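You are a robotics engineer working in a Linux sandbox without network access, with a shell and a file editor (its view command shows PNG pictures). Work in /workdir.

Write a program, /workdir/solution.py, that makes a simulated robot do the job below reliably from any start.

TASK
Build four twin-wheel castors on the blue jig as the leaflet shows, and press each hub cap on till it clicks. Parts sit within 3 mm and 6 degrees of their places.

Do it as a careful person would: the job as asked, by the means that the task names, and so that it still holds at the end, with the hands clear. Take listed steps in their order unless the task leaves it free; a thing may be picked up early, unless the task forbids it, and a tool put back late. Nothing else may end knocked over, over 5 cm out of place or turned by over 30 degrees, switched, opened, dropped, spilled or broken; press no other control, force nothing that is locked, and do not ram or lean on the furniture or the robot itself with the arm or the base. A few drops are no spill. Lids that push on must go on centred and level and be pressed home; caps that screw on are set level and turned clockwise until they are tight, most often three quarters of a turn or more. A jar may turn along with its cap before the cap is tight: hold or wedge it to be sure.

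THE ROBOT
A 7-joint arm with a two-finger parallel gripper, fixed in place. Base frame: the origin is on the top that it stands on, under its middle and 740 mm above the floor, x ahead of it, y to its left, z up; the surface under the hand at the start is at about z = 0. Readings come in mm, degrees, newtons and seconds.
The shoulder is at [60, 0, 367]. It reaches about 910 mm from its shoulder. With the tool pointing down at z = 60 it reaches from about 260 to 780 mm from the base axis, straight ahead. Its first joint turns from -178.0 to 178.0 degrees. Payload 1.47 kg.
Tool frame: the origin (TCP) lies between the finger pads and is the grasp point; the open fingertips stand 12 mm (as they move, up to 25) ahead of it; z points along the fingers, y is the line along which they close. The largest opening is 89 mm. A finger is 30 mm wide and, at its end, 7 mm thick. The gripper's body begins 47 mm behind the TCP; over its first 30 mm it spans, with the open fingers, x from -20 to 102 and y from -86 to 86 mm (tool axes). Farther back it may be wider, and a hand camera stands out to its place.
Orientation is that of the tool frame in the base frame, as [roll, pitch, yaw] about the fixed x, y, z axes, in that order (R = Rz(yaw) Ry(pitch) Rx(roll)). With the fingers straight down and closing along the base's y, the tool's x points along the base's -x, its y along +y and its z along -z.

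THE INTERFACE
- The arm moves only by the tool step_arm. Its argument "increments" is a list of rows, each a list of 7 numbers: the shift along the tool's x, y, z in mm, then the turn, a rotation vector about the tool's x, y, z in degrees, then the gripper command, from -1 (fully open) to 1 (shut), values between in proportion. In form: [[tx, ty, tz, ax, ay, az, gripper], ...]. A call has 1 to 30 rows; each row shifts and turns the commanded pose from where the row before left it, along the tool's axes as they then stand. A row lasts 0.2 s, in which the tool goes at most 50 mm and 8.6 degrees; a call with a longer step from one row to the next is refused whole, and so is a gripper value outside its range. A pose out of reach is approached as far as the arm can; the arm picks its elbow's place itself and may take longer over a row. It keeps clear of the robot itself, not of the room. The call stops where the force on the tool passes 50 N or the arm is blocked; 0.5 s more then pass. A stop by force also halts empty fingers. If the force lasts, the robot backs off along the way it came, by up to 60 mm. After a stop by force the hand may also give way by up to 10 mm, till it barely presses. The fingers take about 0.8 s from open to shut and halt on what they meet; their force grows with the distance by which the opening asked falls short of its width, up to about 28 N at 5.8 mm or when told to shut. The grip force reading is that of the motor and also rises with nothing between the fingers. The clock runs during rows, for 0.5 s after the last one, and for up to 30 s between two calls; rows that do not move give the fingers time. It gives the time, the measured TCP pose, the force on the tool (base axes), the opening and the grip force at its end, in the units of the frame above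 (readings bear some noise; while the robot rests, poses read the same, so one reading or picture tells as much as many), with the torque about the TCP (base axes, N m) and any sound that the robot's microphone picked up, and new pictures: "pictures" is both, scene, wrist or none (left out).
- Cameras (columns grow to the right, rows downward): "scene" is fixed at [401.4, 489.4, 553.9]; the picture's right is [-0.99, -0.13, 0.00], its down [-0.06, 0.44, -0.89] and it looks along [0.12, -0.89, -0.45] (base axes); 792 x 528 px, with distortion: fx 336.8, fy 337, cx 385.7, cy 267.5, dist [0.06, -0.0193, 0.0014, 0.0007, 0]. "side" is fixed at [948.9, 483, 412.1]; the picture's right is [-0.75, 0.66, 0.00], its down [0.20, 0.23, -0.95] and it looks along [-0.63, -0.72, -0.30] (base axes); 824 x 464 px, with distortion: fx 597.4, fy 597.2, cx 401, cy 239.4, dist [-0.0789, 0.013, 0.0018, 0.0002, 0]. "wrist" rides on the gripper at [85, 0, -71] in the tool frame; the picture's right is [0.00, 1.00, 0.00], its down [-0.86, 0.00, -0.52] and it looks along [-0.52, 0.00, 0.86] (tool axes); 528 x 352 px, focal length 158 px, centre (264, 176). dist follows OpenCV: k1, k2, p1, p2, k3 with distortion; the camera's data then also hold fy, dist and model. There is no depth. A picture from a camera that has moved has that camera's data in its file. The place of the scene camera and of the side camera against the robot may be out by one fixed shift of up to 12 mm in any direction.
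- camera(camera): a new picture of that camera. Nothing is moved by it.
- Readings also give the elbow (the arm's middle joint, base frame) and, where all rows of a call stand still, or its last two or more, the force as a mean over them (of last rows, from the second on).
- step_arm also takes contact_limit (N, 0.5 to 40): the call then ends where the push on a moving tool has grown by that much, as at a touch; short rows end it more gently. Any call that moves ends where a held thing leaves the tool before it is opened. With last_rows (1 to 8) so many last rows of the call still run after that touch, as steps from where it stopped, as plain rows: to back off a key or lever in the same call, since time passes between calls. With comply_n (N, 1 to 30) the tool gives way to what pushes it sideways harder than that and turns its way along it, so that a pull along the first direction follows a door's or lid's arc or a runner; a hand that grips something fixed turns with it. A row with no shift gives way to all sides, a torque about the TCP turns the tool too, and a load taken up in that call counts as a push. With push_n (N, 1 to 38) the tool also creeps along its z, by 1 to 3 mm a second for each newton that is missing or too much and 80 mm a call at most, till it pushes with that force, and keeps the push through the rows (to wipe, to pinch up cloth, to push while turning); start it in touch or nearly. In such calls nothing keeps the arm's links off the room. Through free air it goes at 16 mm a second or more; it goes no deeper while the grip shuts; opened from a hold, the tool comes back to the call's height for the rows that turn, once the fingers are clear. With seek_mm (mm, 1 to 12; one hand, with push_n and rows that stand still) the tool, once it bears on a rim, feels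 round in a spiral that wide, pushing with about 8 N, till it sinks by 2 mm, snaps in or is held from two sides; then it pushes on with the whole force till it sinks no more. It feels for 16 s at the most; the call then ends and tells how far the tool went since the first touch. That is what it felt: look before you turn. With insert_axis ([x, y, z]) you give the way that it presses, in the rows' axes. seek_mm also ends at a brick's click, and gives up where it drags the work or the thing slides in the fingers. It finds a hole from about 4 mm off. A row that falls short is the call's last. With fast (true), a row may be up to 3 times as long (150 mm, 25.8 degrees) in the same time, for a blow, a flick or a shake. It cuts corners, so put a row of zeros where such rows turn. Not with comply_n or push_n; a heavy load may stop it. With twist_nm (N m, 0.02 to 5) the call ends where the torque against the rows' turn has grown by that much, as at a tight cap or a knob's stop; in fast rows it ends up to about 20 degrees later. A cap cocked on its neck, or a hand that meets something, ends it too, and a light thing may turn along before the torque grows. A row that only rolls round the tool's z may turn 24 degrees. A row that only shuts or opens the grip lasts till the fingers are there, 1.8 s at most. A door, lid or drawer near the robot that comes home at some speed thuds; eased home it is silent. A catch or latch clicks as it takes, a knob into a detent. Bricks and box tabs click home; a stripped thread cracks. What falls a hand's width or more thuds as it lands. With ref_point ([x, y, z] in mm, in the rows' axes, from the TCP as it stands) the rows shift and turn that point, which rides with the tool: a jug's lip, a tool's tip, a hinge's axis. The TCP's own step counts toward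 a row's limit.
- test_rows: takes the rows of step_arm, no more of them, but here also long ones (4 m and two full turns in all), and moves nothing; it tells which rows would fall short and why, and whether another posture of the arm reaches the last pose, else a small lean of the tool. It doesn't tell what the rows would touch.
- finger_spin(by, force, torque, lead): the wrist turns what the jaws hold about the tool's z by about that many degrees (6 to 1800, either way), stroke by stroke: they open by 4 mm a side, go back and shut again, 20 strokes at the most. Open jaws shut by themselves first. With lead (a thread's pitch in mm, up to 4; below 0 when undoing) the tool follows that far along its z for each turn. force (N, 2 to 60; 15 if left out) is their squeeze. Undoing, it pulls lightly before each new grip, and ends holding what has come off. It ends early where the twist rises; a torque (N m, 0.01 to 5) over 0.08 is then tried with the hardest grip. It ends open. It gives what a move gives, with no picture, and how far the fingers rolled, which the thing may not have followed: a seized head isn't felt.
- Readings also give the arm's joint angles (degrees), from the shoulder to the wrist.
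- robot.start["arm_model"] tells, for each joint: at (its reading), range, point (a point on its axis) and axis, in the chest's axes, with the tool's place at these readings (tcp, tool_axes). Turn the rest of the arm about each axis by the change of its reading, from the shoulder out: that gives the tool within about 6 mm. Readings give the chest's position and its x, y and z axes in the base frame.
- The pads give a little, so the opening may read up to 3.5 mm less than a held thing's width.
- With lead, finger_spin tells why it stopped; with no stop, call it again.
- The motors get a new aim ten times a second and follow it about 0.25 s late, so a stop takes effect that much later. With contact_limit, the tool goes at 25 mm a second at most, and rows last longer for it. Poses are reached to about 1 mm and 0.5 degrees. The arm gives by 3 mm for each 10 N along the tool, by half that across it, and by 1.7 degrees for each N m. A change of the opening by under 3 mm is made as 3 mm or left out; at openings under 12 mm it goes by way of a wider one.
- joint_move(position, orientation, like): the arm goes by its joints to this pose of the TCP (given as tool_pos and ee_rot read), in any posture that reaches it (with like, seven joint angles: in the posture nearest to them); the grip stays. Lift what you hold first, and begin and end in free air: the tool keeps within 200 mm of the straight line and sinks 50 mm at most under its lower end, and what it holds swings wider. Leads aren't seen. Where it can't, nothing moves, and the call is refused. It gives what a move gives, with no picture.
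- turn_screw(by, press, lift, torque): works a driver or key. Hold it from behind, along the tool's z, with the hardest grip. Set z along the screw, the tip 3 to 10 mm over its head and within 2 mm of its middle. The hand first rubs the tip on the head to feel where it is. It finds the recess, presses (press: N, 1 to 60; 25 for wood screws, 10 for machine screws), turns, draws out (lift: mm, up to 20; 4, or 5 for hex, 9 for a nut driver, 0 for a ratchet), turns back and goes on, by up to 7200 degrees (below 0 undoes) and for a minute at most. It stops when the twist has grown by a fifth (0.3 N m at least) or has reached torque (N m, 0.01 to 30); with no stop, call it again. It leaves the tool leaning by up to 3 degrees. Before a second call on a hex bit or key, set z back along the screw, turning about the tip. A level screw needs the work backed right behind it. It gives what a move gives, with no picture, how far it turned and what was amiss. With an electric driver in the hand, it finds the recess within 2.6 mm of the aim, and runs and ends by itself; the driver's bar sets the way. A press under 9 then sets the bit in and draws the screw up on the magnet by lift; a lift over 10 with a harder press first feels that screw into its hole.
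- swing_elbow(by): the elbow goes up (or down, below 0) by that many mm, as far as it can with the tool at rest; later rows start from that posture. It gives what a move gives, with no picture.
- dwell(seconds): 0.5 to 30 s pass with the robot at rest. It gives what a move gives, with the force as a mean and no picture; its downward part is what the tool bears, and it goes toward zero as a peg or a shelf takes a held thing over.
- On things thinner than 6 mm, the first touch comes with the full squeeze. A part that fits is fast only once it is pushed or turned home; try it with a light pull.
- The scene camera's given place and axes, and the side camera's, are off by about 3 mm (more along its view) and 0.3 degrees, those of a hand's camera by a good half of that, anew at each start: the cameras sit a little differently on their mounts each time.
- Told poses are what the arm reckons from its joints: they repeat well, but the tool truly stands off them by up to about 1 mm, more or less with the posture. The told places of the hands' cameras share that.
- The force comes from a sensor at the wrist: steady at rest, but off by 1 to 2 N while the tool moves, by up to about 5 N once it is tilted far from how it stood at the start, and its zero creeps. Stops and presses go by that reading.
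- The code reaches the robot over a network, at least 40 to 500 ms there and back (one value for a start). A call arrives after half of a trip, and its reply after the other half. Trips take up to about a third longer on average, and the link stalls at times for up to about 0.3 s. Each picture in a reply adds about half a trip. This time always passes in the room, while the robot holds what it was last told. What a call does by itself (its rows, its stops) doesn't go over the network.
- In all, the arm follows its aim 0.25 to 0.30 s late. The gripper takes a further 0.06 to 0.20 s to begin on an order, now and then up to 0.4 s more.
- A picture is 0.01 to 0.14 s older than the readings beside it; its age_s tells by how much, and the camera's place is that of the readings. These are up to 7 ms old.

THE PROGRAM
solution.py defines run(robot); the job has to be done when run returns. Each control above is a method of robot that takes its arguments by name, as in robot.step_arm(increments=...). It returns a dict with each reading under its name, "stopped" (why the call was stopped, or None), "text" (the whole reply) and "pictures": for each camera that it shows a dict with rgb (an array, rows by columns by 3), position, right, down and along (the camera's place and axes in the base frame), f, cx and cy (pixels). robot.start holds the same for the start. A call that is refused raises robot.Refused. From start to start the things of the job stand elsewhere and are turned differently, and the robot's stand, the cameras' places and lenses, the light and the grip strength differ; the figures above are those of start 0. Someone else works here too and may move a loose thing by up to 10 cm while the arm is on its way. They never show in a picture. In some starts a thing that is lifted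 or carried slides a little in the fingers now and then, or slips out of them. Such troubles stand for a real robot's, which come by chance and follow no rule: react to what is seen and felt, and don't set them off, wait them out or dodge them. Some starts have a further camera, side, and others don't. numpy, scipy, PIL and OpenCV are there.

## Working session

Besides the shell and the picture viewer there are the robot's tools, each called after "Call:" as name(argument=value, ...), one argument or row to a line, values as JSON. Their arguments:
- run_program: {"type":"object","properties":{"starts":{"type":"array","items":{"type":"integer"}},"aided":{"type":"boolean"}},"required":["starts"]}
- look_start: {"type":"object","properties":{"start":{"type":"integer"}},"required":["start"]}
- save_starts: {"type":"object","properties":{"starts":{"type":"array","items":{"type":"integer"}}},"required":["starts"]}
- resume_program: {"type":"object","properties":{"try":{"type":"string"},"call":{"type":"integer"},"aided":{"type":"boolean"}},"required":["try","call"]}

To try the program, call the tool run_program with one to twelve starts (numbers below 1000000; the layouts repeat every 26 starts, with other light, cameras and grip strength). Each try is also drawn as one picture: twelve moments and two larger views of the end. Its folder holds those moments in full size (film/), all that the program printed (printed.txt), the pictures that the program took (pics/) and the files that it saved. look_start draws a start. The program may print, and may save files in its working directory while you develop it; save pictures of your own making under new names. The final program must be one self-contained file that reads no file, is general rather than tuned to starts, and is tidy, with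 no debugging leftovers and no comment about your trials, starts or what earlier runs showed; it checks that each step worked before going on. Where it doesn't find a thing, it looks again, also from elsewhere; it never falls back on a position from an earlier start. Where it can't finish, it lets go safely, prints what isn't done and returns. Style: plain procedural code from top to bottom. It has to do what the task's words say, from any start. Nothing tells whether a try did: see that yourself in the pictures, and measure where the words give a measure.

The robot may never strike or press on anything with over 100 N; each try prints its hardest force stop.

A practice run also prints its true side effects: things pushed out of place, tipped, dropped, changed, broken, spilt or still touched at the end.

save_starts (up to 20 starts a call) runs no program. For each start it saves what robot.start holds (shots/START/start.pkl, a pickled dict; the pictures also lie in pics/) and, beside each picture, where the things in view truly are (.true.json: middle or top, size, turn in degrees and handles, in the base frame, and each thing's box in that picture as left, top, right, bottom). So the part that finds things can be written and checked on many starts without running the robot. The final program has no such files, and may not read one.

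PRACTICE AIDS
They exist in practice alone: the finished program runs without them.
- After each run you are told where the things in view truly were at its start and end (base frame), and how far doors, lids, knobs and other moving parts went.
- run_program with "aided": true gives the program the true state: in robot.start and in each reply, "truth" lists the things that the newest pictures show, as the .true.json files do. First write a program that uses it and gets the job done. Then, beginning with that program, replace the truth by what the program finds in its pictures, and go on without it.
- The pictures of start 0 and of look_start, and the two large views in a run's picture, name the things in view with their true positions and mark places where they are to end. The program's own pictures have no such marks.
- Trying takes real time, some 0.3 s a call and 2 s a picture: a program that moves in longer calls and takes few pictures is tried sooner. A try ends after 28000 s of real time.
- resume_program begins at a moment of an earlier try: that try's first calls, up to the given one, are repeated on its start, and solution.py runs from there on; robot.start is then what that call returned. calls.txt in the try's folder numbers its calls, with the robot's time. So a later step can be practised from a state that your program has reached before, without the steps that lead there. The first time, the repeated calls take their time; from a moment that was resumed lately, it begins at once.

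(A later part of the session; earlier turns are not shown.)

```bash
cd /workdir/dev && cat p1_geometry.py p2_motion.py
```

```text
"""Builds four twin-wheel castors on the blue jig: axle pins, wheels, bodies, wheels, hub caps.

Lengths are in mm and angles in degrees. A pose is a 4 x 4 matrix in the robot's base frame.
A part's own frame stands on the middle of its underside, with z along its bore.
The bench frame stands on the table under the jig's middle, with x toward the leaflet.
"""
import itertools

import cv2
import numpy as np
from scipy.spatial.transform import Rotation


# ---------------------------------------------------------------- geometry

def frame(shift=(0, 0, 0), turn=(0, 0, 0)):
    """Pose, or array of poses, from a position and a rotation vector."""
    shift, turn = np.broadcast_arrays(np.asarray(shift, float), np.asarray(turn, float))
    pose = np.zeros(shift.shape[:-1] + (4, 4))
    matrix = Rotation.from_rotvec(np.radians(turn.reshape(-1, 3))).as_matrix()
    pose[..., :3, :3] = matrix.reshape(shift.shape[:-1] + (3, 3))
    pose[..., :3, 3] = shift
    pose[..., 3, 3] = 1
    return pose


def about(axis, angle):
    """Pose, or array of poses, turned about the x, y or z axis."""
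    return frame(turn=np.multiply.outer(angle, np.eye(3)["xyz".index(axis)]))


def raised(pose, height):
    return frame((0, 0, height)) @ pose


def turn_of(pose):
    return np.degrees(Rotation.from_matrix(pose[..., :3, :3]).as_rotvec())


def tilt_of(pose):
    """Angle between the pose's z axis and straight up."""
    return np.degrees(np.arccos(np.clip(pose[..., 2, 2], -1, 1)))


def heading(vector):
    return np.degrees(np.arctan2(vector[..., 1], vector[..., 0]))


def wrapped(angle):
    return (angle + 180) % 360 - 180


def length(vectors):
    return np.sqrt(np.sum(np.square(vectors), axis=-1))


def unit(vectors):
    return vectors / np.maximum(length(vectors), 1e-9)[..., None]


def carried(pose, points):
    """Points of a pose's own frame in the outer frame."""
    return np.asarray(points) @ np.swapaxes(pose[..., :3, :3], -1, -2) + pose[..., None, :3, 3]


def within(pose, points):
    """Points of the outer frame in a pose's own frame."""
    return (points - pose[:3, 3]) @ pose[:3, :3]


def grid(*axes):
    return np.array(list(itertools.product(*axes)), float)


def circle(radius, spacing):
    """Unit vectors round a level circle, about that far apart on it."""
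    angles = np.linspace(0, 2 * np.pi, max(8, int(2 * np.pi * radius / spacing)), endpoint=False)
    return np.column_stack([np.cos(angles), np.sin(angles), 0 * angles])


def box(low, high, pose=np.eye(4)):
    low, high = np.minimum(low, high), np.maximum(low, high)
    return {"pose": pose @ frame((low + high) / 2), "half": (high - low) / 2, "round": False, "fillet": 0}


def drum(radius, bottom, top, pose=np.eye(4), fillet=0):
    return {"pose": pose @ frame((0, 0, (bottom + top) / 2)), "round": True, "fillet": fillet,
            "half": np.array([radius, radius, (top - bottom) / 2])}


def placed(solids, pose):
    return [dict(solid, pose=pose @ solid["pose"]) for solid in solids]


def skin(solids, spacing):
    """Points spread over the surfaces of solids."""
    found = []
    for solid in solids:
        half = solid["half"]
        steps = [np.linspace(-h, h, int(np.ceil(2 * h / spacing)) + 1) for h in half]
        if solid["round"]:
            rim = circle(half[0], spacing) * half
            points = np.vstack([rim + (0, 0, z) for z in steps[2]] + [grid([0], [0], steps[2][[0, -1]])])
        else:
            points = grid(*steps)
            points = points[(np.abs(points) > half - 1e-6).any(axis=1)]
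        found.append(carried(solid["pose"], points))
    return np.vstack(found)


def distance_to(solids, points, reach=60.0):
    """Distance of each point from the nearest solid, below 0 inside one and at most reach."""
    flat = points.reshape(-1, 3)
    nearest = np.full(len(flat), reach)
    low, high = flat.min(axis=0), flat.max(axis=0)
    for solid in solids:
        middle, span = solid["pose"][:3, 3], np.abs(solid["pose"][:3, :3]) @ solid["half"] + reach
        if (middle + span < low).any() or (middle - span > high).any():
            continue
        x, y, z = np.abs(within(solid["pose"], flat)).T
        sides = [np.hypot(x, y) - solid["half"][0]] if solid["round"] else [x - solid["half"][0], y - solid["half"][1]]
        beyond = np.array(sides + [z - solid["half"][2]])
        outside = np.sqrt(np.square(np.maximum(beyond, 0)).sum(axis=0))
        nearest = np.minimum(nearest, outside + np.minimum(beyond.max(axis=0), 0))
    return nearest.reshape(points.shape[:-1])


def hidden_by(solids, eye, points):
    """Which points cannot be seen from the eye because a solid is in the way."""
    hidden = np.zeros(len(points), bool)
    if not len(points):
        return hidden
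    middle = points.mean(axis=0)
    sight, size = eye - middle, length(points - middle).max()
    for solid in solids:
        offset = solid["pose"][:3, 3] - middle
        if length(offset - sight * np.clip(offset @ sight / (sight @ sight), 0, 1)) > size + length(solid["half"]):
            continue
        half = solid["half"] - 0.3 - 0.3 * solid["fillet"]
        start = within(solid["pose"], points)
        way = within(solid["pose"], eye) - start + 1e-9
        ends = np.sort([(-half - start) / way, (half - start) / way], axis=0)
        enter, leave = ends[0].max(axis=1), ends[1].min(axis=1)
        if solid["round"]:
            square = np.sum(way[:, :2] ** 2, axis=1)
            closest = -np.sum(start[:, :2] * way[:, :2], axis=1) / square
            miss = length(start[:, :2] + closest[:, None] * way[:, :2])
            chord = np.sqrt(np.maximum(half[0] ** 2 - miss ** 2, 0) / square)
            enter, leave = np.maximum(enter, closest - chord), np.minimum(leave, closest + chord)
        hidden |= np.maximum(enter, 0) < np.minimum(leave, 1)
    return hidden


# ---------------------------------------------------------------- the kit and the robot

BOARD_TOP, JIG_TOP, POCKET_FLOOR = 9.0, 25.0, 21.0
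BOARD_HALF, JIG_HALF = np.array([140.0, 370.0]), 90.0
POCKETS = grid((-46, 46), (-46, 46), [POCKET_FLOOR])
CAP_HEIGHT = 11.7
STEM_AXIS = frame((0, -15.5, 9), (0, 90, 0))
SHAPES = {
    "pin": [drum(12, 0, 4), drum(4, 4, 56), drum(2.3, 56, 60)],
    "wheel": [drum(25, 0, 15.5, fillet=3)],
    "body": [drum(22.5, 0, 18), drum(8.4, 0, 30.4, STEM_AXIS), drum(5.3, 30.4, 52.3, STEM_AXIS, fillet=2)],
    "cap": [drum(12, 0, CAP_HEIGHT, fillet=1)],
    "jig": [box((-89.6, -89.6, BOARD_TOP), (89.6, 89.6, JIG_TOP - 1))],
    "pocket": [],
}
STEPS = ["pin", "wheel", "body", "wheel", "cap"]
BODY_LEVEL = STEPS.index("body")
SEATS = [POCKET_FLOOR, 25.4, 40.6, 58.5, 74.5]
PIN_TOP = 81.0
PIN_LYING = 99.0
BODY_LYING = (90, -54)
MIDDLES = {"pin": (0, 0, 30), "wheel": (0, 0, 7.75), "body": (0, 0, 9), "cap": (0, 0, 6),
           "jig": (0, 0, 0), "pocket": (0, 0, 0)}
ATTITUDES = {"pin": ("upright", "lying"), "wheel": ("upright", "lying", "leaning"),
             "body": ("upright", "lying", "leaning", "overturned"), "cap": ("upright", "lying")}
# Circles that show on the faces, as centre and radius.
MARKS = {
    "pin": [],
    "wheel": [((0, 0, z), radius) for z in (0.4, 15.1) for radius in (5.1, 11.8, 19.3)],
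    "body": [((0, 0, z), 5) for z in (0, 18)],
    "cap": [((0, 0, 0), 4.2), ((0, 0, 0), 11.2), ((0, 0, CAP_HEIGHT), 11.2)],
    "jig": [((x, y, JIG_TOP), 12.7) for x, y, _ in POCKETS],
    "pocket": [((0, 0, JIG_TOP - POCKET_FLOOR), 12.7)],
}
# How well a part's edges must match the pictures for it to be taken without a closer look.
CLEAR_MATCH = {"pin": 0.5, "wheel": 0.68, "body": 0.58, "cap": 0.5}
# How a part is gripped: its width, heights for the grip's middle, the stretch of its side that the pads can press.
GRIPS = {"pin": (8, (20, 30, 44), (7, 56)), "wheel": (50, (8,), (3, 12.6)), "body": (47, (5, 9, 13), (0.5, 17.5)),
         "cap": (24, (4, 6, 8), (1, 11))}
BODY_YAWS = np.array([-20, -60, 160, 120])
TIPPING_FROM = {"pin": 15, "wheel": 30, "body": 74, "cap": 30}
TABLE = box((-3000, -3000, -100), (3000, 3000, 0))
PART_ZONE = box((-3000, -3000, -100), (3000, 3000, 70))
BOARD = box((*-BOARD_HALF, 0), (*BOARD_HALF, BOARD_TOP))
LEAFLET = box((0, -290, 0), (150, 290, 305), frame((157, 0, 0), (0, 32, 0)))
WALL = box((420, -3000, 0), (600, 3000, 2000))
CLUTTER = [box((110, -475, 0), (420, -1500, 70)), box((-400, -595, 0), (420, -1500, 110))]

BASE_AXIS = np.array([60.0, 0.0])
PLATE, POST = box((-138, -133, 68), (138, 213, 102)), drum(45, 100, 1200, frame((-105, 170, 0)))
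STAND = [PLATE, POST, drum(110, 0, 70), drum(63, 100, 430, frame((*BASE_AXIS, 0)))]
FULL_OPENING = 88.8
FINGER_HALF_WIDTH = 15.5
PALM = [box((-21, -51, -80), (29, 51, -47)), box((-37, -51, -150), (37, 51, -80)),
        box((-58, -18, -116), (-30, 18, -77)), drum(42, -200, -150)]
CAMERA_MOUNT = frame((85, 0, -71), (0, -31, 0))
CAMERA_BODY = [box((-13, -14, -25), (13, 14, 0), CAMERA_MOUNT), box((-70, -6, -19), (-13, 6, -10), CAMERA_MOUNT)]
DOWN = about("x", 180)


def tip_depth(opening):
    """How far the fingertips stand ahead of the TCP; they swing on 55 mm links."""
    return np.sqrt(55 ** 2 - (opening / 2 - 9) ** 2) - 30


def fingers(opening):
    inner, tip = opening / 2, tip_depth(opening)
    steps = [(7, tip - 12, tip), (14, tip - 30, tip - 12), (20, tip - 48, tip - 30)]
    return [box((-FINGER_HALF_WIDTH, side * inner, top), (FINGER_HALF_WIDTH, side * (inner + thick), end))
            for side in (-1, 1) for thick, top, end in steps]


def knuckles(opening):
    inner, tip = opening / 2, tip_depth(opening)
    return [solid for side in (-1, 1) for solid in (
        box((-16, side * (inner + 3), tip - 70), (16, side * (inner + 27), tip - 44)),
        box((-8, side * (inner + 20), -80), (8, side * min(inner + 52, 88), tip - 56)))]


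# What the program knows at the moment.
world = {}


# ---------------------------------------------------------------- where the arm can go

def arm_at(angles):
    """Tool poses, joint points and joint axes for rows of joint angles."""
    model = world["arm"]
    link = np.tile(frame(world["chest"]), (len(angles), 1, 1))
    points, axes = [], []
    for point, axis, change in zip(model["point"], model["axis"], (angles - model["at"]).T):
        points.append(link[:, :3, :3] @ point + link[:, :3, 3])
        axes.append(link[:, :3, :3] @ axis)
        joint = frame(turn=np.outer(change, unit(axis)))
        joint[:, :3, 3] = point - joint[:, :3, :3] @ point
        link = link @ joint
    tool = frame(model["tcp"])
    tool[:3, :3] = model["tool_axes"].T
    return link @ tool, np.stack(points, axis=1), np.stack(axes, axis=1)


def polar(poses):
    """Tool poses as bearing from the base axis, radius, height, twist against the bearing and lean."""
    offset = poses[..., :2, 3] - BASE_AXIS
    bearing = heading(offset)
    upright = about("z", -bearing) @ poses @ DOWN
    twist = np.degrees(np.arctan2(upright[..., 1, 0] - upright[..., 0, 1], upright[..., 0, 0] + upright[..., 1, 1]))
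    lean = turn_of(upright @ about("z", -twist))
    return np.stack([bearing, length(offset), poses[..., 2, 3], twist, lean[..., 0], lean[..., 1]], axis=-1)


def from_polar(values):
    bearing, radius, height, twist, lean_x, lean_y = np.moveaxis(values, -1, 0)
    zero = 0 * radius
    leaning = frame(np.stack([radius, zero, height], axis=-1), np.stack([lean_x, lean_y, zero], axis=-1))
    return frame((*BASE_AXIS, 0)) @ about("z", bearing) @ leaning @ about("z", twist) @ DOWN


def postures(poses):
    """Elbow-up joint angles well inside the joints' ranges for tool poses, and by about how far each falls short."""
    values = polar(poses)
    angles = np.tile([0.0, 10, 0, 135, 0, 30, 0], (len(poses), 1))
    angles[:, 0], angles[:, 6] = values[:, 0], -values[:, 3]
    low, high = world["arm"]["range"].T + [(5, 5, 5, 35, 10, 10, 10), (-5, -5, -5, -4, -10, -10, -10)]
    ease = np.array([1, 1, 0.1, 1, 1, 1, 1])
    for _ in range(25):
        tool, points, axes = arm_at(angles)
        error = np.hstack([(poses - tool)[:, :3, 3] / 300, np.radians(turn_of(poses @ np.linalg.inv(tool)))])
        if length(error).max() < 1e-3:
            break
        effect = np.dstack([np.cross(axes, tool[:, None, :3, 3] - points) / 300, axes]) * ease[:, None]
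        pull = np.linalg.solve(effect.transpose(0, 2, 1) @ effect + 2e-4 * np.eye(6), error[..., None])
        step = np.degrees(effect @ pull)[..., 0] * ease
        angles = np.clip(angles + step * 25 / np.maximum(np.abs(step).max(axis=1, keepdims=True), 25), low, high)
    return angles, 300 * length(error) + np.maximum(np.abs(angles[:, 2]) - 24, 0)


def floors():
    """The solids that parts rest on."""
    return placed([TABLE, BOARD] + SHAPES["jig"], world["bench"])


def furniture():
    """The solids that stand round the board."""
    return placed([LEAFLET, WALL] + CLUTTER, world["bench"])


def known_parts(but=None):
    return [part for part in sum(world["stacks"], world["loose"]) if part is not but]


def solids_of(parts):
    return [solid for part in parts for solid in placed(SHAPES[part["kind"]], part["pose"])]


def obstacles():
    return STAND + floors() + furniture() + solids_of(known_parts())


def reachable(poses, slack=1.0):
    """Which tool poses the arm takes with its wrist, forearm and elbow clear of the room."""
    angles, shortfall = postures(poses)
    points = arm_at(angles)[1]
    elbow, wrist, flange = points[:, 3], points[:, 5], points[:, 6]
    links = np.stack([elbow, (elbow + wrist) / 2, wrist, flange + (flange - poses[:, :3, 3]) / 2], axis=1)
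    room = distance_to(floors() + furniture() + [PLATE, POST], links, 90.0).min(axis=1)
    return (shortfall < slack) & (room > 63 - slack)


def room_for_hand(poses, opening, solids, reach=20.0):
    """Least distance of the hand from the solids at each tool pose; its bulky parts count as 4 mm wider."""
    fine = skin(fingers(opening), 8)
    coarse = skin(PALM + CAMERA_BODY + knuckles(opening), 14)
    return np.minimum(distance_to(solids, carried(poses, fine), reach).min(axis=-1),
                      distance_to(solids, carried(poses, coarse), reach + 4).min(axis=-1) - 4)


def room_for_load(poses, solids, reach=20.0):
    held = world["held"]
    if held is None:
        return np.full(len(poses), reach)
    points = carried(held["pose"], skin(SHAPES[held["kind"]], 6))
    return distance_to(solids, carried(poses, points), reach).min(axis=-1)


def line(start, end, shift=40.0, turn=8.0):
    """Poses along the straight way from one pose to another, no step being longer than asked."""
    way, spin = (end - start)[:3, 3], turn_of(np.linalg.inv(start) @ end)
    count = int(np.ceil(max(length(way) / shift, length(spin) / turn, 1e-3)))
    share = np.arange(1, count + 1) / count
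    return frame(np.outer(share, way)) @ start @ frame(turn=np.outer(share, spin))


def arc(start, end, shift=40.0, turn=8.0):
    """Poses along a way round the base axis on which the last joint never passes its end."""
    first, last = polar(start), polar(end)

    def poses_at(shares):
        values = first + np.outer(shares, last - first)
        values[:, 1] = 1 / ((1 - shares) / first[1] + shares / last[1])
        return from_polar(values)

    shares = np.linspace(0, 1, 101)
    poses = poses_at(shares)
    steps = np.linalg.inv(poses[:-1]) @ poses[1:]
    spent = np.cumsum([0, *np.maximum(length(steps[:, :3, 3]) / shift, length(turn_of(steps)) / turn) + 1e-9])
    return poses_at(np.interp(np.linspace(0, spent[-1], int(np.ceil(spent[-1])) + 1)[1:], spent, shares))


def gate(pose, height, radii):
    """The pose lifted to a height and brought within a range of radii from the base axis."""
    offset = pose[:2, 3] - BASE_AXIS
    shift = unit(offset) * (np.clip(length(offset), *radii) - length(offset))
    return frame((*shift, max(0, height - pose[2, 3]))) @ pose


def is_near(start, end):
    return len(arc(start, end)) <= 3


def route(start, end, opening):
    """The two corners of the lowest clear way between two tool poses: up, across and down. None if there is none."""
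    solids = obstacles()
    lowest = min(start[2, 3], end[2, 3])
    for rise, radii in itertools.product((0, 30, 60, 100, 150, 220), ((0, 2000), (270, 660), (340, 580))):
        first, last = gate(start, lowest + rise, radii), gate(end, lowest + rise, radii)
        legs = [(arc(first, last, 12.0, 5.0), 10 if is_near(first, last) else 19),
                (line(start, first, 12.0, 5.0), 2.5), (line(last, end, 12.0, 5.0), 2.5)]
        if all(min(room_for_hand(poses, opening, solids).min(), room_for_load(poses, solids).min()) > margin
               for poses, margin in legs) and reachable(np.concatenate([poses[::-3] for poses, _ in legs]), 4).all():
            return first, last
    return None


# ---------------------------------------------------------------- moving

def take_reply(reply):
    """Notes the readings of a call that may have moved the arm."""
    world["reply"] = reply
    world["tool"] = frame(reply["tool_pos"], Rotation.from_euler("xyz", np.radians(reply["ee_rot"])).as_rotvec(True))
    world["heard"] += str(reply.get("heard", ""))


def follow(poses, **options):
    """Sends the tool through poses. Returns False if a touch that was asked for ended the move."""
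    grip = float(np.clip(1 - 2 * world["opening"] / FULL_OPENING, -1, 1))
    for first in range(0, len(poses), 30):
        chain = np.array([world["aim"], *poses[first:first + 30]])
        steps = np.linalg.inv(chain[:-1]) @ chain[1:]
        rows = [[*step[:3, 3].tolist(), *turn_of(step).tolist(), grip] for step in steps]
        take_reply(world["robot"].step_arm(increments=rows, **options))
        stopped, tool = world["reply"]["stopped"], world["tool"]
        short = any("out of reach" in name for name in world["reply"]) or length((tool - chain[-1])[:3, 3]) > 22
        if stopped or short:
            world["aim"] = tool
            if "contact_limit" in options and "as much as was asked" in str(stopped):
                return False
            raise RuntimeError(f"the arm stopped early ({stopped or 'short of its aim'})")
        world["aim"] = chain[-1]
        if length(np.subtract(world["reply"]["force"], world["rest_force"])) < 1.5:
            error = np.linalg.inv(chain[-1]) @ tool
            world["aim"] = chain[-1] @ frame(0.3 * error[:3, 3], 0.3 * turn_of(error))
    return True


def move(end, shift=40.0, **options):
    return follow(line(world["aim"], end, shift, shift / 5), **options)


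def set_opening(opening):
    world["opening"] = opening
    follow([world["aim"]] * 2)


def take_posture(pose):
    """Goes by the joints to a pose in free air, since long moves by rows let the elbow drift to the side."""
    robot, turn = world["robot"], Rotation.from_matrix(pose[:3, :3]).as_euler("xyz", degrees=True)
    try:
        take_reply(robot.joint_move(position=pose[:3, 3].tolist(), orientation=turn.tolist(),
                                    like=postures(pose[None])[0][0].tolist()))
    except robot.Refused:
        follow(arc(world["aim"], pose))
        return
    world["aim"] = world["tool"]
    if world["reply"]["stopped"]:
        raise RuntimeError(f"the arm stopped early ({world['reply']['stopped']})")


def travel(end):
    """Takes the hand and what it holds to a pose by a clear way."""
    corners = route(world["aim"], end, world["reply"]["finger_gap"])
    if corners is None:
        raise RuntimeError("no clear way")
    first, last = corners
    if length(first - world["aim"]).max() > 1:
        move(first)
    if is_near(first, last):
        follow(arc(world["aim"], last))
    else:
        for pose in arc(first, last, 150.0, 60.0):
            take_posture(pose)
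    move(end)
    world["rest_force"] = np.array(world["reply"]["force"])
```

```bash
cd /workdir/dev && cat p5_grasp.py
```

```text
# ---------------------------------------------------------------- planning how to take and place a part

def opening_for(kind):
    """How wide the fingers stand as they come to a part or leave it."""
    return GRIPS[kind][0] + (8 if world["cramped"] else 14)


def grips_for(kind):
    """Tool poses in a part's frame, closing across its bore; a label for alike ones; how well the pads hold."""
    width, heights, side = GRIPS[kind]
    offsets, depths = (0, -4, 4, -8, 8, -11, 11, -13, 13), np.arange(2, 8.1, 0.75)
    height, pitch, offset, depth = grid(heights, range(-180, 180, 10), offsets, depths).T
    tip = tip_depth(width)
    grips = frame(np.outer(height, (0, 0, 1))) @ DOWN @ about("y", pitch)
    grips = grips @ frame(np.column_stack([-offset, 0 * offset, depth - tip]))
    x, _, z = np.moveaxis(carried(np.linalg.inv(grips), grid([0], [0], np.arange(*side, 0.25))), -1, 0)
    hold = 0.25 * np.sum((np.abs(x) < 14.5) & (z < tip - 1.5), axis=1)
    label = pitch + 1000 * height * (np.abs(pitch) > 45)
    return grips, label, np.minimum(hold, 16) - 0.1 * np.abs(offset) + 0.05 * height * (hold > 12)


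def tips_over_floor(poses, width):
    """Least height of the fingertips over what is under them."""
    tips = grid(np.linspace(-1, 1, 5) * FINGER_HALF_WIDTH, np.outer((-1, 1), width / 2 + np.array([0, 7, 14])).ravel(),
                [tip_depth(width)])
    tips = carried(poses, tips)
    return np.min(tips[..., 2] - floor_at(tips, 3), axis=-1)


def way_out(pick):
    """Poses by which the hand leaves a pick, or comes to it: a short way up along the pads, then straight back."""
    lifted = frame(10 * unit((0, 0, 1) - pick[..., 2:3, 1] * pick[..., :3, 1])) @ pick
    return np.stack([pick, lifted, lifted @ frame((0, 0, -18)), lifted @ frame((0, 0, -36))])


def way_up(poses, rise):
    return np.stack([raised(poses, height) for height in np.linspace(0, rise, 4)])


def cost_of_way(poses, opening, parts):
    """For ways of a few poses each: a cost that grows with lean and tightness, infinite where one is blocked."""
    cost = np.full(poses.shape[1], np.inf)
    good = np.flatnonzero(reachable(poses[0])) if len(cost) else []
    if len(good):
        poses, solids = poses[:, good], STAND + furniture() + solids_of(parts)
        room = np.min([room_for_hand(step, opening, solids, 12) for step in poses], axis=0)
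        clear = (room > (0 if world["cramped"] else 2.6)) & reachable(poses[-1])
        clear &= room_for_hand(poses[0], opening, floors(), 5) > 2
        twist, lean = polar(poses[0])[:, 3], 180 - tilt_of(poses[0])
        effort = 0.3 * lean + 0.005 * lean ** 2 + 40 / np.maximum(room, 1) + (twist / 70) ** 2
        cost[good] = np.where(clear, effort, np.inf)
    return cost


def turns_of(kind, pose):
    """The turns about a resting part's bore at which the fingers may close on it."""
    downhill = 0 if is_flat(pose) else heading(pose[2, :2])
    return about("z", BODY_YAWS if kind == "body" else downhill + np.arange(0, 360, 15))


def slant_of(poses):
    """How far from level the line is along which the fingers close."""
    return np.degrees(np.arcsin(np.minimum(np.abs(poses[..., 2, 1]), 1)))


def can_grip(kind, poses, steepest, slant):
    """Which tool poses keep within a lean and a slant, with the fingertips off the floor."""
    usable = (slant_of(poses) < slant) & (180 - tilt_of(poses) < steepest + 1)
    if usable.any():
        usable[usable] = tips_over_floor(poses[usable], GRIPS[kind][0]) > 2.4
    return usable


def failures_like(picks):
    """How many picks that went wrong were much like each of these."""
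    changes = [np.linalg.inv(failed) @ picks for failed in world["failed"]]
    return sum((length(change[:, :3, 3]) < 25) & (length(turn_of(change)) < 25) for change in changes)


def plan_transfer(part, goals, rise, steepest):
    """The best grip (tool pose in the part's frame) and pose that bring a part to one of some goals, or None.

    The hand comes down to the goal from a height of rise, leaning by no more than steepest.
    """
    kind, opening = part["kind"], opening_for(part["kind"])
    grips, label, hold = grips_for(kind)
    turns = turns_of(kind, part["pose"])
    picks = part["pose"] @ turns[:, None] @ grips
    possible = can_grip(kind, picks, 72, 33) & (hold >= 3.3)
    ends = np.concatenate([goal @ turns_of(kind, goal) for goal in goals])
    can_place = np.zeros((len(ends), len(grips)), bool)
    wanted = possible.any(axis=0)
    can_place[:, wanted] = can_grip(kind, ends[:, None] @ grips[wanted], steepest, 11.5)
    possible &= can_place.any(axis=0)
    options = [(row, np.argmax(hold * choice)) for row in range(len(turns)) for value in np.unique(label)
               if (choice := possible[row] & (label == value)).any()]
    if not options:
        return None
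    rows, columns = np.transpose(options)
    costs = cost_of_way(way_out(picks[rows, columns]), opening, known_parts())
    costs += 80 / hold[columns] + 20 * failures_like(picks[rows, columns]) + 0.03 * slant_of(picks[rows, columns]) ** 2
    best, plan, place_costs = np.inf, None, {}
    for cost, row, column in sorted(zip(costs, rows, columns)):
        if cost + 3 >= best:
            break
        if column not in place_costs:
            place_costs[column] = np.full(len(ends), np.inf)
            ways = way_up(ends[can_place[:, column]] @ grips[column], rise)
            place_costs[column][can_place[:, column]] = cost_of_way(ways, opening, known_parts(part))
        fitting = (np.arange(len(ends)) % len(turns) == row) | (kind != "body")
        totals = np.where(fitting, cost + place_costs[column], np.inf)
        if totals.min() < best and route(world["aim"], way_out(picks[row, column])[-1], opening):
            best, goal = totals.min(), ends[totals.argmin()] @ np.linalg.inv(turns[row])
            plan = {"part": part, "grip": turns[row] @ grips[column], "goal": goal, "cost": best}
    return plan


def seat_of(place, level):
    """Pose of the part at a level of the stack on one of the jig's pockets, in line with the pin if that is in."""
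    pocket, stack = POCKETS[place], world["stacks"][place]
    seat = world["bench"] @ frame((*pocket[:2], SEATS[level]), (0, 0, 0 if pocket[0] > 0 else 180))
    if stack and level:
        seat[:2, 3] = stack[0]["pose"][:2, 3]
    return seat


def free_places(part):
    """A few level places in easy reach, roomy and not far from a part, where it can be set down."""
    spots = carried(world["bench"], grid(np.arange(-280, 101, 20), np.arange(-500, 501, 20), [0]))
    spots[:, 2] = floor_at(spots)
    level = np.ptp(floor_at(spots[:, None] + 45 * circle(20, 5)), axis=1) == 0
    solids = STAND + furniture() + floors()[2:] + solids_of(known_parts(part))
    room = np.minimum(distance_to(solids, spots + (0, 0, 12), 110.0), distance_to(solids, spots + (0, 0, 70), 110.0))
    radius = length(spots[:, :2] - BASE_AXIS)
    merit = room - 0.1 * length(spots - part["pose"][:3, 3]) - 0.15 * np.abs(radius - 450)
    merit[~level | (room < 45) | (radius < 260) | (radius > 620)] = -np.inf
    places = []
    while len(places) < 5 and merit.max() > -np.inf:
        places.append(spots[merit.argmax()])
        merit[length(spots - places[-1]) < 100] = -np.inf
    return places


def standing_goals(kind, spot):
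    """Poses from which a part comes to stand on a spot: upright, or aslant on its rim or stem so that it tips there."""
    turns, square = frame(spot) @ about("z", np.arange(0, 360, 45)), about("z", -BODY_YAWS[0])
    pivot = frame((carried(square, skin(SHAPES[kind], 3))[:, 0].max(), 0, 0))
    aslant = turns @ pivot @ about("y", TIPPING_FROM[kind]) @ np.linalg.inv(pivot) @ square
    return list(turns if kind == "body" else turns[:1]) + [settled(kind, pose) for pose in aslant]


def lying_goals(kind, spot):
    """Poses on or just over a spot in which a part lies with its top toward the robot, to be stood up next."""
    if kind == "body":
        return []
    poses = resting_poses(kind, spot, "lying")[0]
    poses = poses[np.argsort(poses[:, :2, 2] @ (spot[:2] - BASE_AXIS))[[0, 7, 8]]]
    variants = grid((0, 10), (0, 6)) if kind == "cap" else [(0, 0)]
    return [raised(settled(kind, pose @ about("y", tilt)), drop) for pose in poses for tilt, drop in variants]


def overturned_goals(kind, spot):
    """Poses in which a part stays overturned on a spot, turned so that the hand has room to come from the side."""
    bearing = heading(spot[:2] - BASE_AXIS)
    return [settled(kind, frame(spot, (0, 0, bearing + turn)) @ DOWN) for turn in (40, 100)]


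def plan_staging(part):
    """A plan that sets an awkward part down where it is easier to take: upright if it can, else as near to it."""
    kind, pose, places = part["kind"], part["pose"], free_places(part)
    for goals_at in [standing_goals, lying_goals] + [overturned_goals] * bool(tilt_of(pose) > 135):
        goals = [goal for spot in places for goal in goals_at(kind, spot)
                 if length((goal - pose)[:3, 3]) > 60 or goal[:3, 2] @ pose[:3, 2] < 0.8]
        plan = plan_transfer(part, goals, 40, 66) if goals else None
        if plan is not None:
            return dict(plan, spot=min(places, key=lambda spot: length(spot - plan["goal"][:3, 3])))
    return None
```

```bash
cd /workdir/dev && cat p6_work.py
```

```text
# ---------------------------------------------------------------- handling one part

def push():
    """The force on the tool beyond what it read in free air."""
    return np.array(world["reply"]["force"]) - world["rest_force"]


def check_neighbours(view, but):
    """Makes sure that the known parts which a view shows well are still in their places."""
    for part in world["loose"]:
        kind, pose = part["kind"], part["pose"]
        spot = middle_of(kind, pose)
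        if part is but or sharpness(view, spot + 25 * circle(1, 1)).min() < 0.7:
            continue
        total, count = agreement(kind, pose, [view], blockers_round(spot, part), level_shifts(2, 1))
        note('neighbour', kind, count, round(total.max() / max(count, 1), 2)) if total.max() < 0.3 * count else 0  #D
        if count > 30 and total.max() < 0.13 * count:
            raise RuntimeError(f"a {kind} is no longer where it was")


def track(part, view):
    """Brings a loose part's pose up to date from a close view. Tells whether the part is as it was."""
    kind, old = part["kind"], part["pose"]
    blockers = blockers_round(old[:3, 3], part)
    if is_flat(old):
        turns = old @ about("z", np.arange(-24, 25, 4) if kind == "body" and old[2, 2] > 0 else [0])
        pose = refit(kind, best_match(kind, turns, [view], blockers, level_shifts(6, 1.5))[1], [view], blockers)
    else:
        pose = refine(kind, old, [view], blockers, (1, 1, 0.2, 1, 1, 1.5))
    score, change = match(kind, pose, [view], blockers) * colour_match(kind, pose, [view]), np.linalg.inv(old) @ pose
    note('track', kind, round(score, 2), (pose - old)[:3, 3].round(1), turn_of(change).round(1), view=view, fit=(kind, pose))  #D
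    if score < (0.5 if kind in ("wheel", "body") else 0.25 if kind == "pin" else 0.1):
        raise RuntimeError(f"the {kind} is no longer where it was")
    part["pose"] = pose
    return length(change[:3, 3]) < 3 and length(turn_of(change)) < 6


def close_on(part):
    """Shuts the fingers on a part and notes how it sits between them."""
    kind, pose = part["kind"], np.linalg.inv(world["tool"]) @ part["pose"]
    pose[1, 3] -= middle_of(kind, pose)[1]
    set_opening(0)
    note('grip', kind, world['reply']['finger_gap'], world['reply']['finger_force'], push().round(1))  #D
    if abs(world["reply"]["finger_gap"] - GRIPS[kind][0]) > 4:
        raise RuntimeError(f"the fingers did not close on the {kind}")
    world["held"] = {"kind": kind, "pose": pose}


def pick(plan):
    """Takes the plan's part after a fresh look at it. Returns False, with the hand empty, if the plan is outdated."""
    part, grip = plan["part"], plan["grip"]
    world["failed"].append(part["pose"] @ grip)
    set_opening(opening_for(part["kind"]))
    travel(way_out(part["pose"] @ grip)[-1])
    view = look()
    check_neighbours(view, part)
    unmoved = track(part, view)
    if unmoved:
        way = way_out(part["pose"] @ grip)
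        deeper = 2.5 if part["kind"] == "pin" and not is_flat(part["pose"]) else 0
        move(way[-1])
        if not (move(way[1], 10, contact_limit=8) and move(raised(way[0], -deeper), 1.5, contact_limit=4)):
            note('met', (world['tool'] - way[0])[:3, 3].round(1))  #D
            if (world["tool"] - way[0])[2, 3] > 3:
                raise RuntimeError(f"the hand met something on the way to the {part['kind']}")
            move(raised(world["aim"], 1))
        close_on(part)
        world["loose"] = [other for other in world["loose"] if other is not part]
        follow(np.concatenate([line(way[0], way[1], 5), line(way[1], way[-1], 12)]))
    world["failed"].pop()
    return unmoved


def measure_held(view, felt):
    """Brings the held part's pose up to date, in case it has turned between the pads or, unless felt, slid down."""
    kind, tool = world["held"]["kind"], world["tool"]
    old, axes = held_pose(), about("z", heading(tool[:3, 1]) - 90)
    turns, depth = 3 * (kind == "body"), 0 if felt else 30 if kind == "pin" else 10
    if kind == "body":
        old = best_match(kind, old @ about("z", np.arange(-16, 17, 4)), [view], [], level_shifts(1, 1))[1]
    pose = refine(kind, old, [view], [], (1, 0.4, 0, 0.3, 1, turns), axes)
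    s0 = match(kind, pose, [view], []); p0 = slid = pose  #D
    if kind != "cap":
        pivot = tool @ frame((0, 0, tip_depth(world["reply"]["finger_gap"]) - 5))
        swung = pivot @ about("y", np.arange(-30, 31, 3)) @ np.linalg.inv(pivot) @ old
        slid = best_match(kind, swung, [view], [], grid([0], [0], np.arange(-depth, 1)))[1]
        slid = refine(kind, slid, [view], [], (1, 0.4, 0 if felt else 1, 0.3, 3, turns), axes)
        if match(kind, slid, [view], []) > match(kind, pose, [view], []) + 0.08:
            pose = slid
    note('held', kind, np.round([s0, match(kind, slid, [view], [])], 2), *[((p - old)[:3, 3] @ axes[:3, :3]).round(1) for p in (p0, slid)], *[(turn_of(p @ np.linalg.inv(old)) @ axes[:3, :3]).round(1) for p in (p0, slid)], 'SLID' * (pose is not p0), view=view, fit=(kind, pose))  #D
    world["held"]["pose"] = np.linalg.inv(tool) @ pose


def tool_for(goal):
    """The tool pose at which the held part is at a goal."""
    return goal @ np.linalg.inv(world["held"]["pose"])


def held_pose():
    return world["tool"] @ world["held"]["pose"]


def hover(goal, height, felt=False):
    """Brings the held part to a height over its goal and looks how it sits in the hand. Returns the view."""
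    travel(raised(tool_for(goal), height))
    view = look()
    measure_held(view, felt)
    travel(raised(tool_for(goal), height))
    return view


def note_touch(level):
    """Corrects the held part's height in the hand, now that its underside touches something at a known level."""
    world["held"]["pose"] = np.linalg.inv(world["tool"]) @ raised(held_pose(), level - held_pose()[2, 3])


def let_go(rise):
    """Opens the fingers and draws them up and away."""
    world["held"] = None
    set_opening(world["reply"]["finger_gap"] + 14)
    follow(np.concatenate([line(world["aim"], raised(world["aim"], 12), 6),
                           line(raised(world["aim"], 12), raised(world["aim"], rise), 15)]))


def set_down(goal):
    """Lowers the held part from where it hangs over a free place until it touches, and lets go."""
    if move(raised(tool_for(goal), 9), 3, contact_limit=4):
        move(raised(tool_for(goal), -3), 1.2, contact_limit=3)
    note('down', (held_pose() - goal)[:3, 3].round(1))  #D
    let_go(45)


def feel_height(goal, aside, level):
    """Touches the held part, a little aside of its goal, on something of known level, to learn how low it hangs."""
    pose = frame(aside * tool_for(goal)[:3, 1] + (0, 0, level - goal[2, 3])) @ goal
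    move(raised(tool_for(pose), held_pose()[2, 3] - level))
    if move(raised(tool_for(pose), 7), 4, contact_limit=4) and move(raised(tool_for(pose), -5), 1, contact_limit=3):
        raise RuntimeError(f"the {world['held']['kind']} met nothing where it should")
    note('feel', (held_pose() - pose)[:3, 3].round(1), push().round(1))  #D
    note_touch(level)
    move(raised(world["aim"], 8))


def seat_pin(goal):
    """Lowers the held pin's head into a pocket. Where it meets the rim, the torque tells which way to go."""
    hover(goal, 40)
    for _ in range(3):
        feel_height(goal, 5, JIG_TOP)
        view = hover(goal, 40, felt=True)
        pocket = refine("pocket", goal, [view], placed(SHAPES["pin"], held_pose()), (1, 1, 0, 0, 0, 0))
        note('pocket', (pocket - goal)[:2, 3].round(2), round(match('pocket', pocket, [view], []), 2), view=view, fit=('pocket', pocket))  #D
        aim = tool_for(pocket)
        for _ in range(5):
            move(raised(aim, 7), 12)
            world["rest_force"] = np.array(world["reply"]["force"])
            rest_torque = np.array(world["reply"]["wrist_torque"])
            follow([*line(world["aim"], raised(aim, 1), 2), raised(aim, 1), raised(aim, 1)])
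            head = held_pose()[:3, 3]
            torque = 1000 * (world["reply"]["wrist_torque"] - rest_torque)
            torque -= np.cross(head - world["tool"][:3, 3], push())
            note('tap', (held_pose() - pocket)[:3, 3].round(2), 'F', push().round(1), 'c', (np.cross((0, 0, 1), torque) / max(push()[2], 1)).round())  #D
            if head[2] < POCKET_FLOOR + 2.3:
                move(raised(world["aim"], -2), 1, contact_limit=3)
                note('seated', (held_pose() - pocket)[:3, 3].round(2), push().round(1))  #D
                return
            aim = frame((head - pocket[:3, 3]) * (1, 1, 0) - 1.1 * unit(np.cross((0, 0, 1), torque))) @ tool_for(pocket)
            move(raised(world["aim"], 6))
    raise RuntimeError("the pin did not go into its pocket")


def thread(goal):
    """Lowers the held wheel, body or cap over the pin to its goal. After a miss it tries beside.

    A wheel stops just short of its goal, since it would turn a body that it is pressed on.
    """
    kind, above = world["held"]["kind"], PIN_TOP + 12 - goal[2, 3]
    felt = kind == "cap"
    if felt:
        hover(goal, above)
        feel_height(goal, 8, PIN_TOP)
    for offset in [(0, 0, 0), (0, 0, 0), *(2 * circle(1, 1)[::2])]:
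        hover(frame(offset) @ goal, above, felt)
        aim = frame(offset) @ tool_for(goal)
        if move(raised(aim, max(above - 24, -3)), 1.5, contact_limit=5):
            move(raised(aim, 1.5 if kind == "wheel" else -3), 3, contact_limit=5)
        note('thread', kind, (held_pose() - goal)[:3, 3].round(1), push().round(1), world['reply']['stopped'] is not None, world['heard'])  #D
        if (held_pose() - goal)[2, 3] < (4 if kind == "cap" else 8):
            return
        if not felt and abs(held_pose()[2, 3] - PIN_TOP) < 6:
            note_touch(PIN_TOP)
            felt = True
        move(raised(aim, above), 5)
    raise RuntimeError(f"the {kind} did not go onto the pin")


def press(cap):
    """Presses a cap home with the shut fingertips, harder step by step, until it clicks."""
    top = cap["pose"][:3, 3] + (0, 0, 12)
    twist, pitch = grid(range(-150, 151, 30), (0, -10, 10, -20, 20)).T
    poses = frame(top) @ about("z", heading(top[:2] - BASE_AXIS) + twist) @ DOWN @ about("y", pitch)
    poses = poses @ frame(np.outer(np.sign(pitch), (FINGER_HALF_WIDTH - 1.5, 0, 0)) - (0, 0, tip_depth(0)))
    costs = cost_of_way(way_up(raised(poses, 8), 17), 0, [])
    pose = poses[np.argmin(costs + 3 * (pitch != 0) + 0.02 * np.abs(twist - polar(world["aim"])[3]))]
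    set_opening(0)
    travel(raised(pose, 20))
    move(raised(pose, -6), 1.5, contact_limit=4)
    height = (world["tool"] - pose)[2, 3]
    note('touch', (world['tool'] - pose)[:3, 3].round(1), push().round(1), 'lean', round(180 - tilt_of(pose)))  #D
    while abs(height) < 4 and "snap" not in world["heard"] and push()[2] < 41 and (world["aim"] - pose)[2, 3] > -20:
        drift = (pose - world["tool"])[:3, 3] * (0.5, 0.5, 0)
        follow([frame(drift + (0, 0, -1.5)) @ world["aim"]])
    note('press', (world['tool'] - pose)[:3, 3].round(1), (world['aim'] - pose)[:3, 3].round(1), push().round(1), world['heard'])  #D
    cap["clicked"] = "snap" in world["heard"]
    move(raised(pose, 45), 8)
    if not cap["clicked"]:
        raise RuntimeError("the cap did not click")


# ---------------------------------------------------------------- the job

def fit_on_pin(kind, pose, views, blockers, turns):
    """A stacked part near a pose, fitted to the views; a body is tried at each of the turns about its pin."""
    pose = best_match(kind, pose @ about("z", turns if kind == "body" else [0]), views, blockers)[1]
    return {"kind": kind, "pose": refine(kind, pose, views, blockers, (1, 1, 0, 0, 0, 10 * (kind == "body")))}


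def seen_stack(place, views):
    """The parts that are on one of the jig's pockets, going by which stack explains the views best."""
    known = world["stacks"][place]
    around = STAND + solids_of(sum([stack for stack in world["stacks"] if stack is not known], []))
    parts = known[:-1]
    for level in range(len(parts), len(STEPS)):
        blockers = around + solids_of(parts)
        parts.append(fit_on_pin(STEPS[level], seat_of(place, level), views, blockers, range(-40, 41, 4)))
    evidence = np.zeros(len(STEPS))
    for height in range(1, len(STEPS)):
        for part in parts[:height]:
            others = solids_of([other for other in parts[:height] if other is not part])
            total, count = agreement(part["kind"], part["pose"], views, around + others)
            evidence[height] += total[0] - 0.3 * count
    capped = evidence.argmax() == len(STEPS) - 1 and has_plain_top(parts[-1]["pose"], views)
    top = parts[max(evidence.argmax() + capped - 1, 0)]  #D
    note('check', len(known), '->', evidence.argmax() + capped, evidence.round(), (top['pose'] - seat_of(place, 0))[:2, 3].round(1), turn_of(np.linalg.inv(seat_of(place, 0)) @ top['pose'])[2].round(1), view=views[-1], fit=(top['kind'], top['pose']))  #D
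    return parts[:evidence.argmax() + capped]


def turn_body(place, angle):
    """Turns a stack's body about its pin: directly or, once a wheel lies on it, by that wheel pressed down."""
    handle = world["stacks"][place][BODY_LEVEL:BODY_LEVEL + 2][-1]
    goal = handle["pose"] @ about("z", angle)
    plan = plan_transfer(handle, [goal], 45, 30)
    if plan is None:
        raise RuntimeError("a body cannot be reached to turn it")
    set_opening(opening_for(handle["kind"]))
    travel(raised(handle["pose"] @ plan["grip"], 45))
    if not move(raised(handle["pose"] @ plan["grip"], 2), 3, contact_limit=5):
        raise RuntimeError("the hand met something on the way to a body")
    close_on(handle)
    if handle["kind"] == "body":
        measure_held(look(), felt=True)
        angle = turn_of(np.linalg.inv(held_pose()) @ goal)[2]
    pivot, world["held"] = frame(held_pose()[:3, 3]), None
    depth, turns = 2 * (handle["kind"] == "wheel"), about("z", np.linspace(0, angle, 13))
    follow(pivot @ turns @ np.linalg.inv(pivot) @ raised(world["aim"], -depth), contact_limit=15)
    note('turned', handle['kind'], round(angle, 1), push().round(1))  #D
    move(raised(world["aim"], depth))
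    let_go(45)


def align_body(place, tolerance):
    """Makes sure that the stem of a stack's body points as the leaflet shows. Tells whether it had to be turned."""
    stack, seat = world["stacks"][place], seat_of(place, BODY_LEVEL)
    for attempt in range(5):
        views, blockers = views_round(seat[:3, 3]), blockers_round(seat[:3, 3], stack[BODY_LEVEL])
        stack[BODY_LEVEL] = fit_on_pin("body", seat, views, blockers, range(0, 360, 4))
        error = turn_of(np.linalg.inv(seat) @ stack[BODY_LEVEL]["pose"])[2]
        note('align', place, error.round(1), view=views[-1], fit=('body', stack[BODY_LEVEL]['pose']))  #D
        if abs(error) < tolerance + 0.4 * attempt:
            return attempt > 0
        turn_body(place, -np.clip(error, -60, 60))
    raise RuntimeError("a stem does not point as it should")


def confirm(part):
    """Looks whether a loose part is about where it was just put, and notes how it rests."""
    seen = inspected(part)
    if seen["kind"] != part["kind"] or seen["score"] < 0.3:
        raise RuntimeError(f"the {part['kind']} did not stay where it was put")
    part.update(seen)


def tip_over(part):
    """Tips a body that stands on its rim over with the shut fingertips. Tells whether there was a way."""
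    if part["kind"] != "body" or abs(tilt_of(part["pose"]) - 90) > 30:
        return False
    middle, others = middle_of("body", part["pose"]), known_parts(part)
    side, twist, pitch = grid((1, -1), (90, -90), (0, -20, 20)).T
    ways = np.outer(-side, unit(part["pose"][:3, 2] * (1, 1, 0)))
    starts = frame(middle - 29 * ways + (0, 0, 10)) @ about("z", heading(ways) + twist) @ DOWN @ about("y", pitch)
    starts = starts @ frame((0, 0, -tip_depth(0)))
    ends, landings = frame(36 * ways) @ starts, middle + 32 * ways - (0, 0, 12)
    costs = cost_of_way(way_up(starts, 40), 0, known_parts()) + cost_of_way(way_up(ends, 40), 0, others)
    costs += 30 * (side < 0) + 60 * (distance_to(STAND + furniture() + floors()[2:] + solids_of(others), landings) < 20)
    best = costs.argmin()
    note('TIP', part['pose'][:3, 3].round(), costs.round(), best)  #D
    if costs[best] == np.inf:
        return False
    set_opening(0)
    travel(raised(starts[best], 40))
    if move(starts[best], 3, contact_limit=4):
        move(ends[best], 3, contact_limit=8)
    move(raised(world["aim"], 50), 10)
    set_opening(FULL_OPENING)
    part["pose"] = settled("body", frame(landings[best]))
    confirm(part)
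    return True


def stage(parts):
    """Moves one of some awkward parts, or a part in their way, to a free place. Tells whether there was a way."""
    others = [part for part in world["loose"] if part["kind"] != parts[0]["kind"]]
    gaps = [distance_to(solids_of(parts), skin(solids_of([other]), 6), 90.0).min() for other in others]
    neighbours = [others[index] for index in np.argsort(gaps) if gaps[index] < 60]
    plan = next(filter(None, map(plan_staging, parts + neighbours)), None)
    if plan is None:
        return any(map(tip_over, parts))
    kind, goal = plan["part"]["kind"], plan["goal"]
    note('STAGE', kind, plan['part']['pose'][:3, 3].round(), round(tilt_of(plan['part']['pose'])), 'cost', round(plan['cost'], 1), polar(plan['part']['pose'] @ plan['grip'])[3:].round(), goal[:3, 3].round(), round(tilt_of(goal)), polar(goal @ plan['grip'])[3:].round())  #D
    if pick(plan):
        travel(raised(tool_for(goal), 40))
        set_down(goal)
        part = {"kind": kind, "pose": settled(kind, goal) if tilt_of(goal) > 80 else frame(plan["spot"])}
        world["loose"].append(part)
        confirm(part)
    return True


def clear_way(kind, seat):
    """Moves away the loose parts that lie where a part has to come down to its seat."""
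    way = carried(way_up(seat, 45), skin(SHAPES[kind], 6))
    for _ in range(5):
        strays = [part for part in world["loose"] if distance_to(solids_of([part]), way).min() < 8]
        if strays: note('STRAYS', [(part['kind'], round(part['score'], 2)) for part in strays])  #D
        if not strays:
            break
        world["cramped"] = not stage(strays)
    world["cramped"] = False


def add_part(place):
    """Brings the next part of the leaflet onto one stack."""
    stack = world["stacks"][place]
    kind, seat = STEPS[len(stack)], seat_of(place, len(stack))
    rise = 40 if kind == "pin" else PIN_TOP + 12 - seat[2, 3]
    clear_way(kind, seat)
    for _ in range(8):
        parts = [part for part in world["loose"] if part["kind"] == kind]
        if not parts:
            raise RuntimeError(f"no {kind} was found")
        parts.sort(key=lambda part: (is_flat(part["pose"]), length((part["pose"] - seat)[:3, 3])))
        upright = [part for part in parts if tilt_of(part["pose"]) < (25 if kind == "cap" else 35)]
        plan = next(filter(None, (plan_transfer(part, [seat], rise, 30) for part in upright)), None)
        if plan is not None: note('PLAN', place, kind, plan['part']['pose'][:3, 3].round(), 'cost', round(plan['cost'], 1), polar(plan['part']['pose'] @ plan['grip'])[3:].round(), polar(plan['goal'] @ plan['grip'])[3:].round(), round(heading(plan['grip'][:2, 1]) + 90))  #D
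        if plan is None:
            staged = stage(parts)
            if world["cramped"] and not staged:
                break
            world["cramped"] = not staged
        elif pick(plan):
            world["heard"] = ""
            (seat_pin if kind == "pin" else thread)(plan["goal"])
            let_go(max(rise, 45))
            seen = seen_stack(place, [look()])
            if len(seen) <= len(stack):
                raise RuntimeError(f"the {kind} is not on its place")
            stack.append(seen[len(stack)])
            return
    raise RuntimeError(f"no {kind} could be taken")


def put_aside():
    """Sets the held part down on a free place or, if there is none, on what is under it."""
    part = {"kind": world["held"]["kind"], "pose": held_pose()}
    turned = about("z", np.arange(0, 360, 15)) @ frame(-middle_of(part["kind"], part["pose"])) @ part["pose"]
    for spot in free_places(part):
        goals = np.array([settled(part["kind"], frame(spot) @ pose) for pose in turned])
        costs = cost_of_way(way_up(raised(tool_for(goals), 2), 40), opening_for(part["kind"]), known_parts())
        goal = goals[costs.argmin()]
        if costs.min() < np.inf and route(world["aim"], raised(tool_for(goal), 40), world["reply"]["finger_gap"]):
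            travel(raised(tool_for(goal), 40))
            break
    else:
        goal = settled(part["kind"], part["pose"])
    set_down(goal)


def free_hand():
    """Empties the hand and lifts it clear of the parts."""
    world["aim"], held, gap = world["tool"], world["held"], world["reply"]["finger_gap"]
    if held is None or abs(gap - GRIPS[held["kind"]][0]) > 6:
        world["held"] = None
        set_opening(min(gap + 8, FULL_OPENING))
    move(raised(world["aim"], max(150 - world["aim"][2, 3], 0)), 5, contact_limit=20)
    move(gate(world["aim"], 0, (280, 640)), 10, contact_limit=20)
    if world["held"] is not None:
        put_aside()
        move(raised(world["aim"], 60))


def unfinished():
    """The places whose castor is not complete, the least advanced first."""
    places = [place for place, stack in enumerate(world["stacks"]) if not (stack and stack[-1].get("clicked"))]
    return sorted(places, key=lambda place: len(world["stacks"][place]) % len(STEPS))


def look_over(setbacks):
    """Finds out what is on the jig and where the loose parts are."""
    set_opening(FULL_OPENING)
    views = [] if "bench" in world else find_jig()
    for place in sorted(unfinished()) if setbacks else []:
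        level = min(len(world["stacks"][place]), len(STEPS) - 1)
        world["stacks"][place] = seen_stack(place, views_round(seat_of(place, level)[:3, 3]))
    take_stock(views, setbacks)


def build():
    """Does the steps that are left, each on all four castors before the next, and checks the stems at the end."""
    while unfinished():
        place, world["cramped"] = unfinished()[0], False
        stack = world["stacks"][place]
        if len(stack) == BODY_LEVEL + 1:
            align_body(place, 2.5)
        if len(stack) < len(STEPS):
            add_part(place)
        else:
            press(stack[-1])
    set_opening(FULL_OPENING)
    for tolerance in (3.5, 4, 4.5):
        if not any([align_body(place, tolerance) for place in range(len(POCKETS))]):
            break


def run(robot):
    begin(robot)
    fruitless, most_built = 0, 0
    for setbacks in range(24):
        try:
            if setbacks:
                free_hand()
            if fruitless >= 7 or setbacks >= 20:
                break
            if unfinished():
                look_over(setbacks)
            build()
            free_hand()
            print("All four castors are built.")
            return
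        except (RuntimeError, ValueError, robot.Refused) as trouble:
            print(f"Setback: {trouble}.")
            note('TROUBLE', repr(trouble), __import__('traceback').format_exc() if isinstance(trouble, ValueError) else '')  #D
            built = len(sum(world["stacks"], []))
            fruitless, most_built = 1 if built > most_built else fruitless + 1, max(built, most_built)
    for place in sorted(unfinished()):
        missing = STEPS[len(world["stacks"][place]):] or ["the click of its cap"]
        print(f"Not done: castor {place + 1} lacks {', '.join(missing)}.")
    print("Not done: the last check of the stems' directions.")


def note(*words, **extra): print(*words)  #D
```

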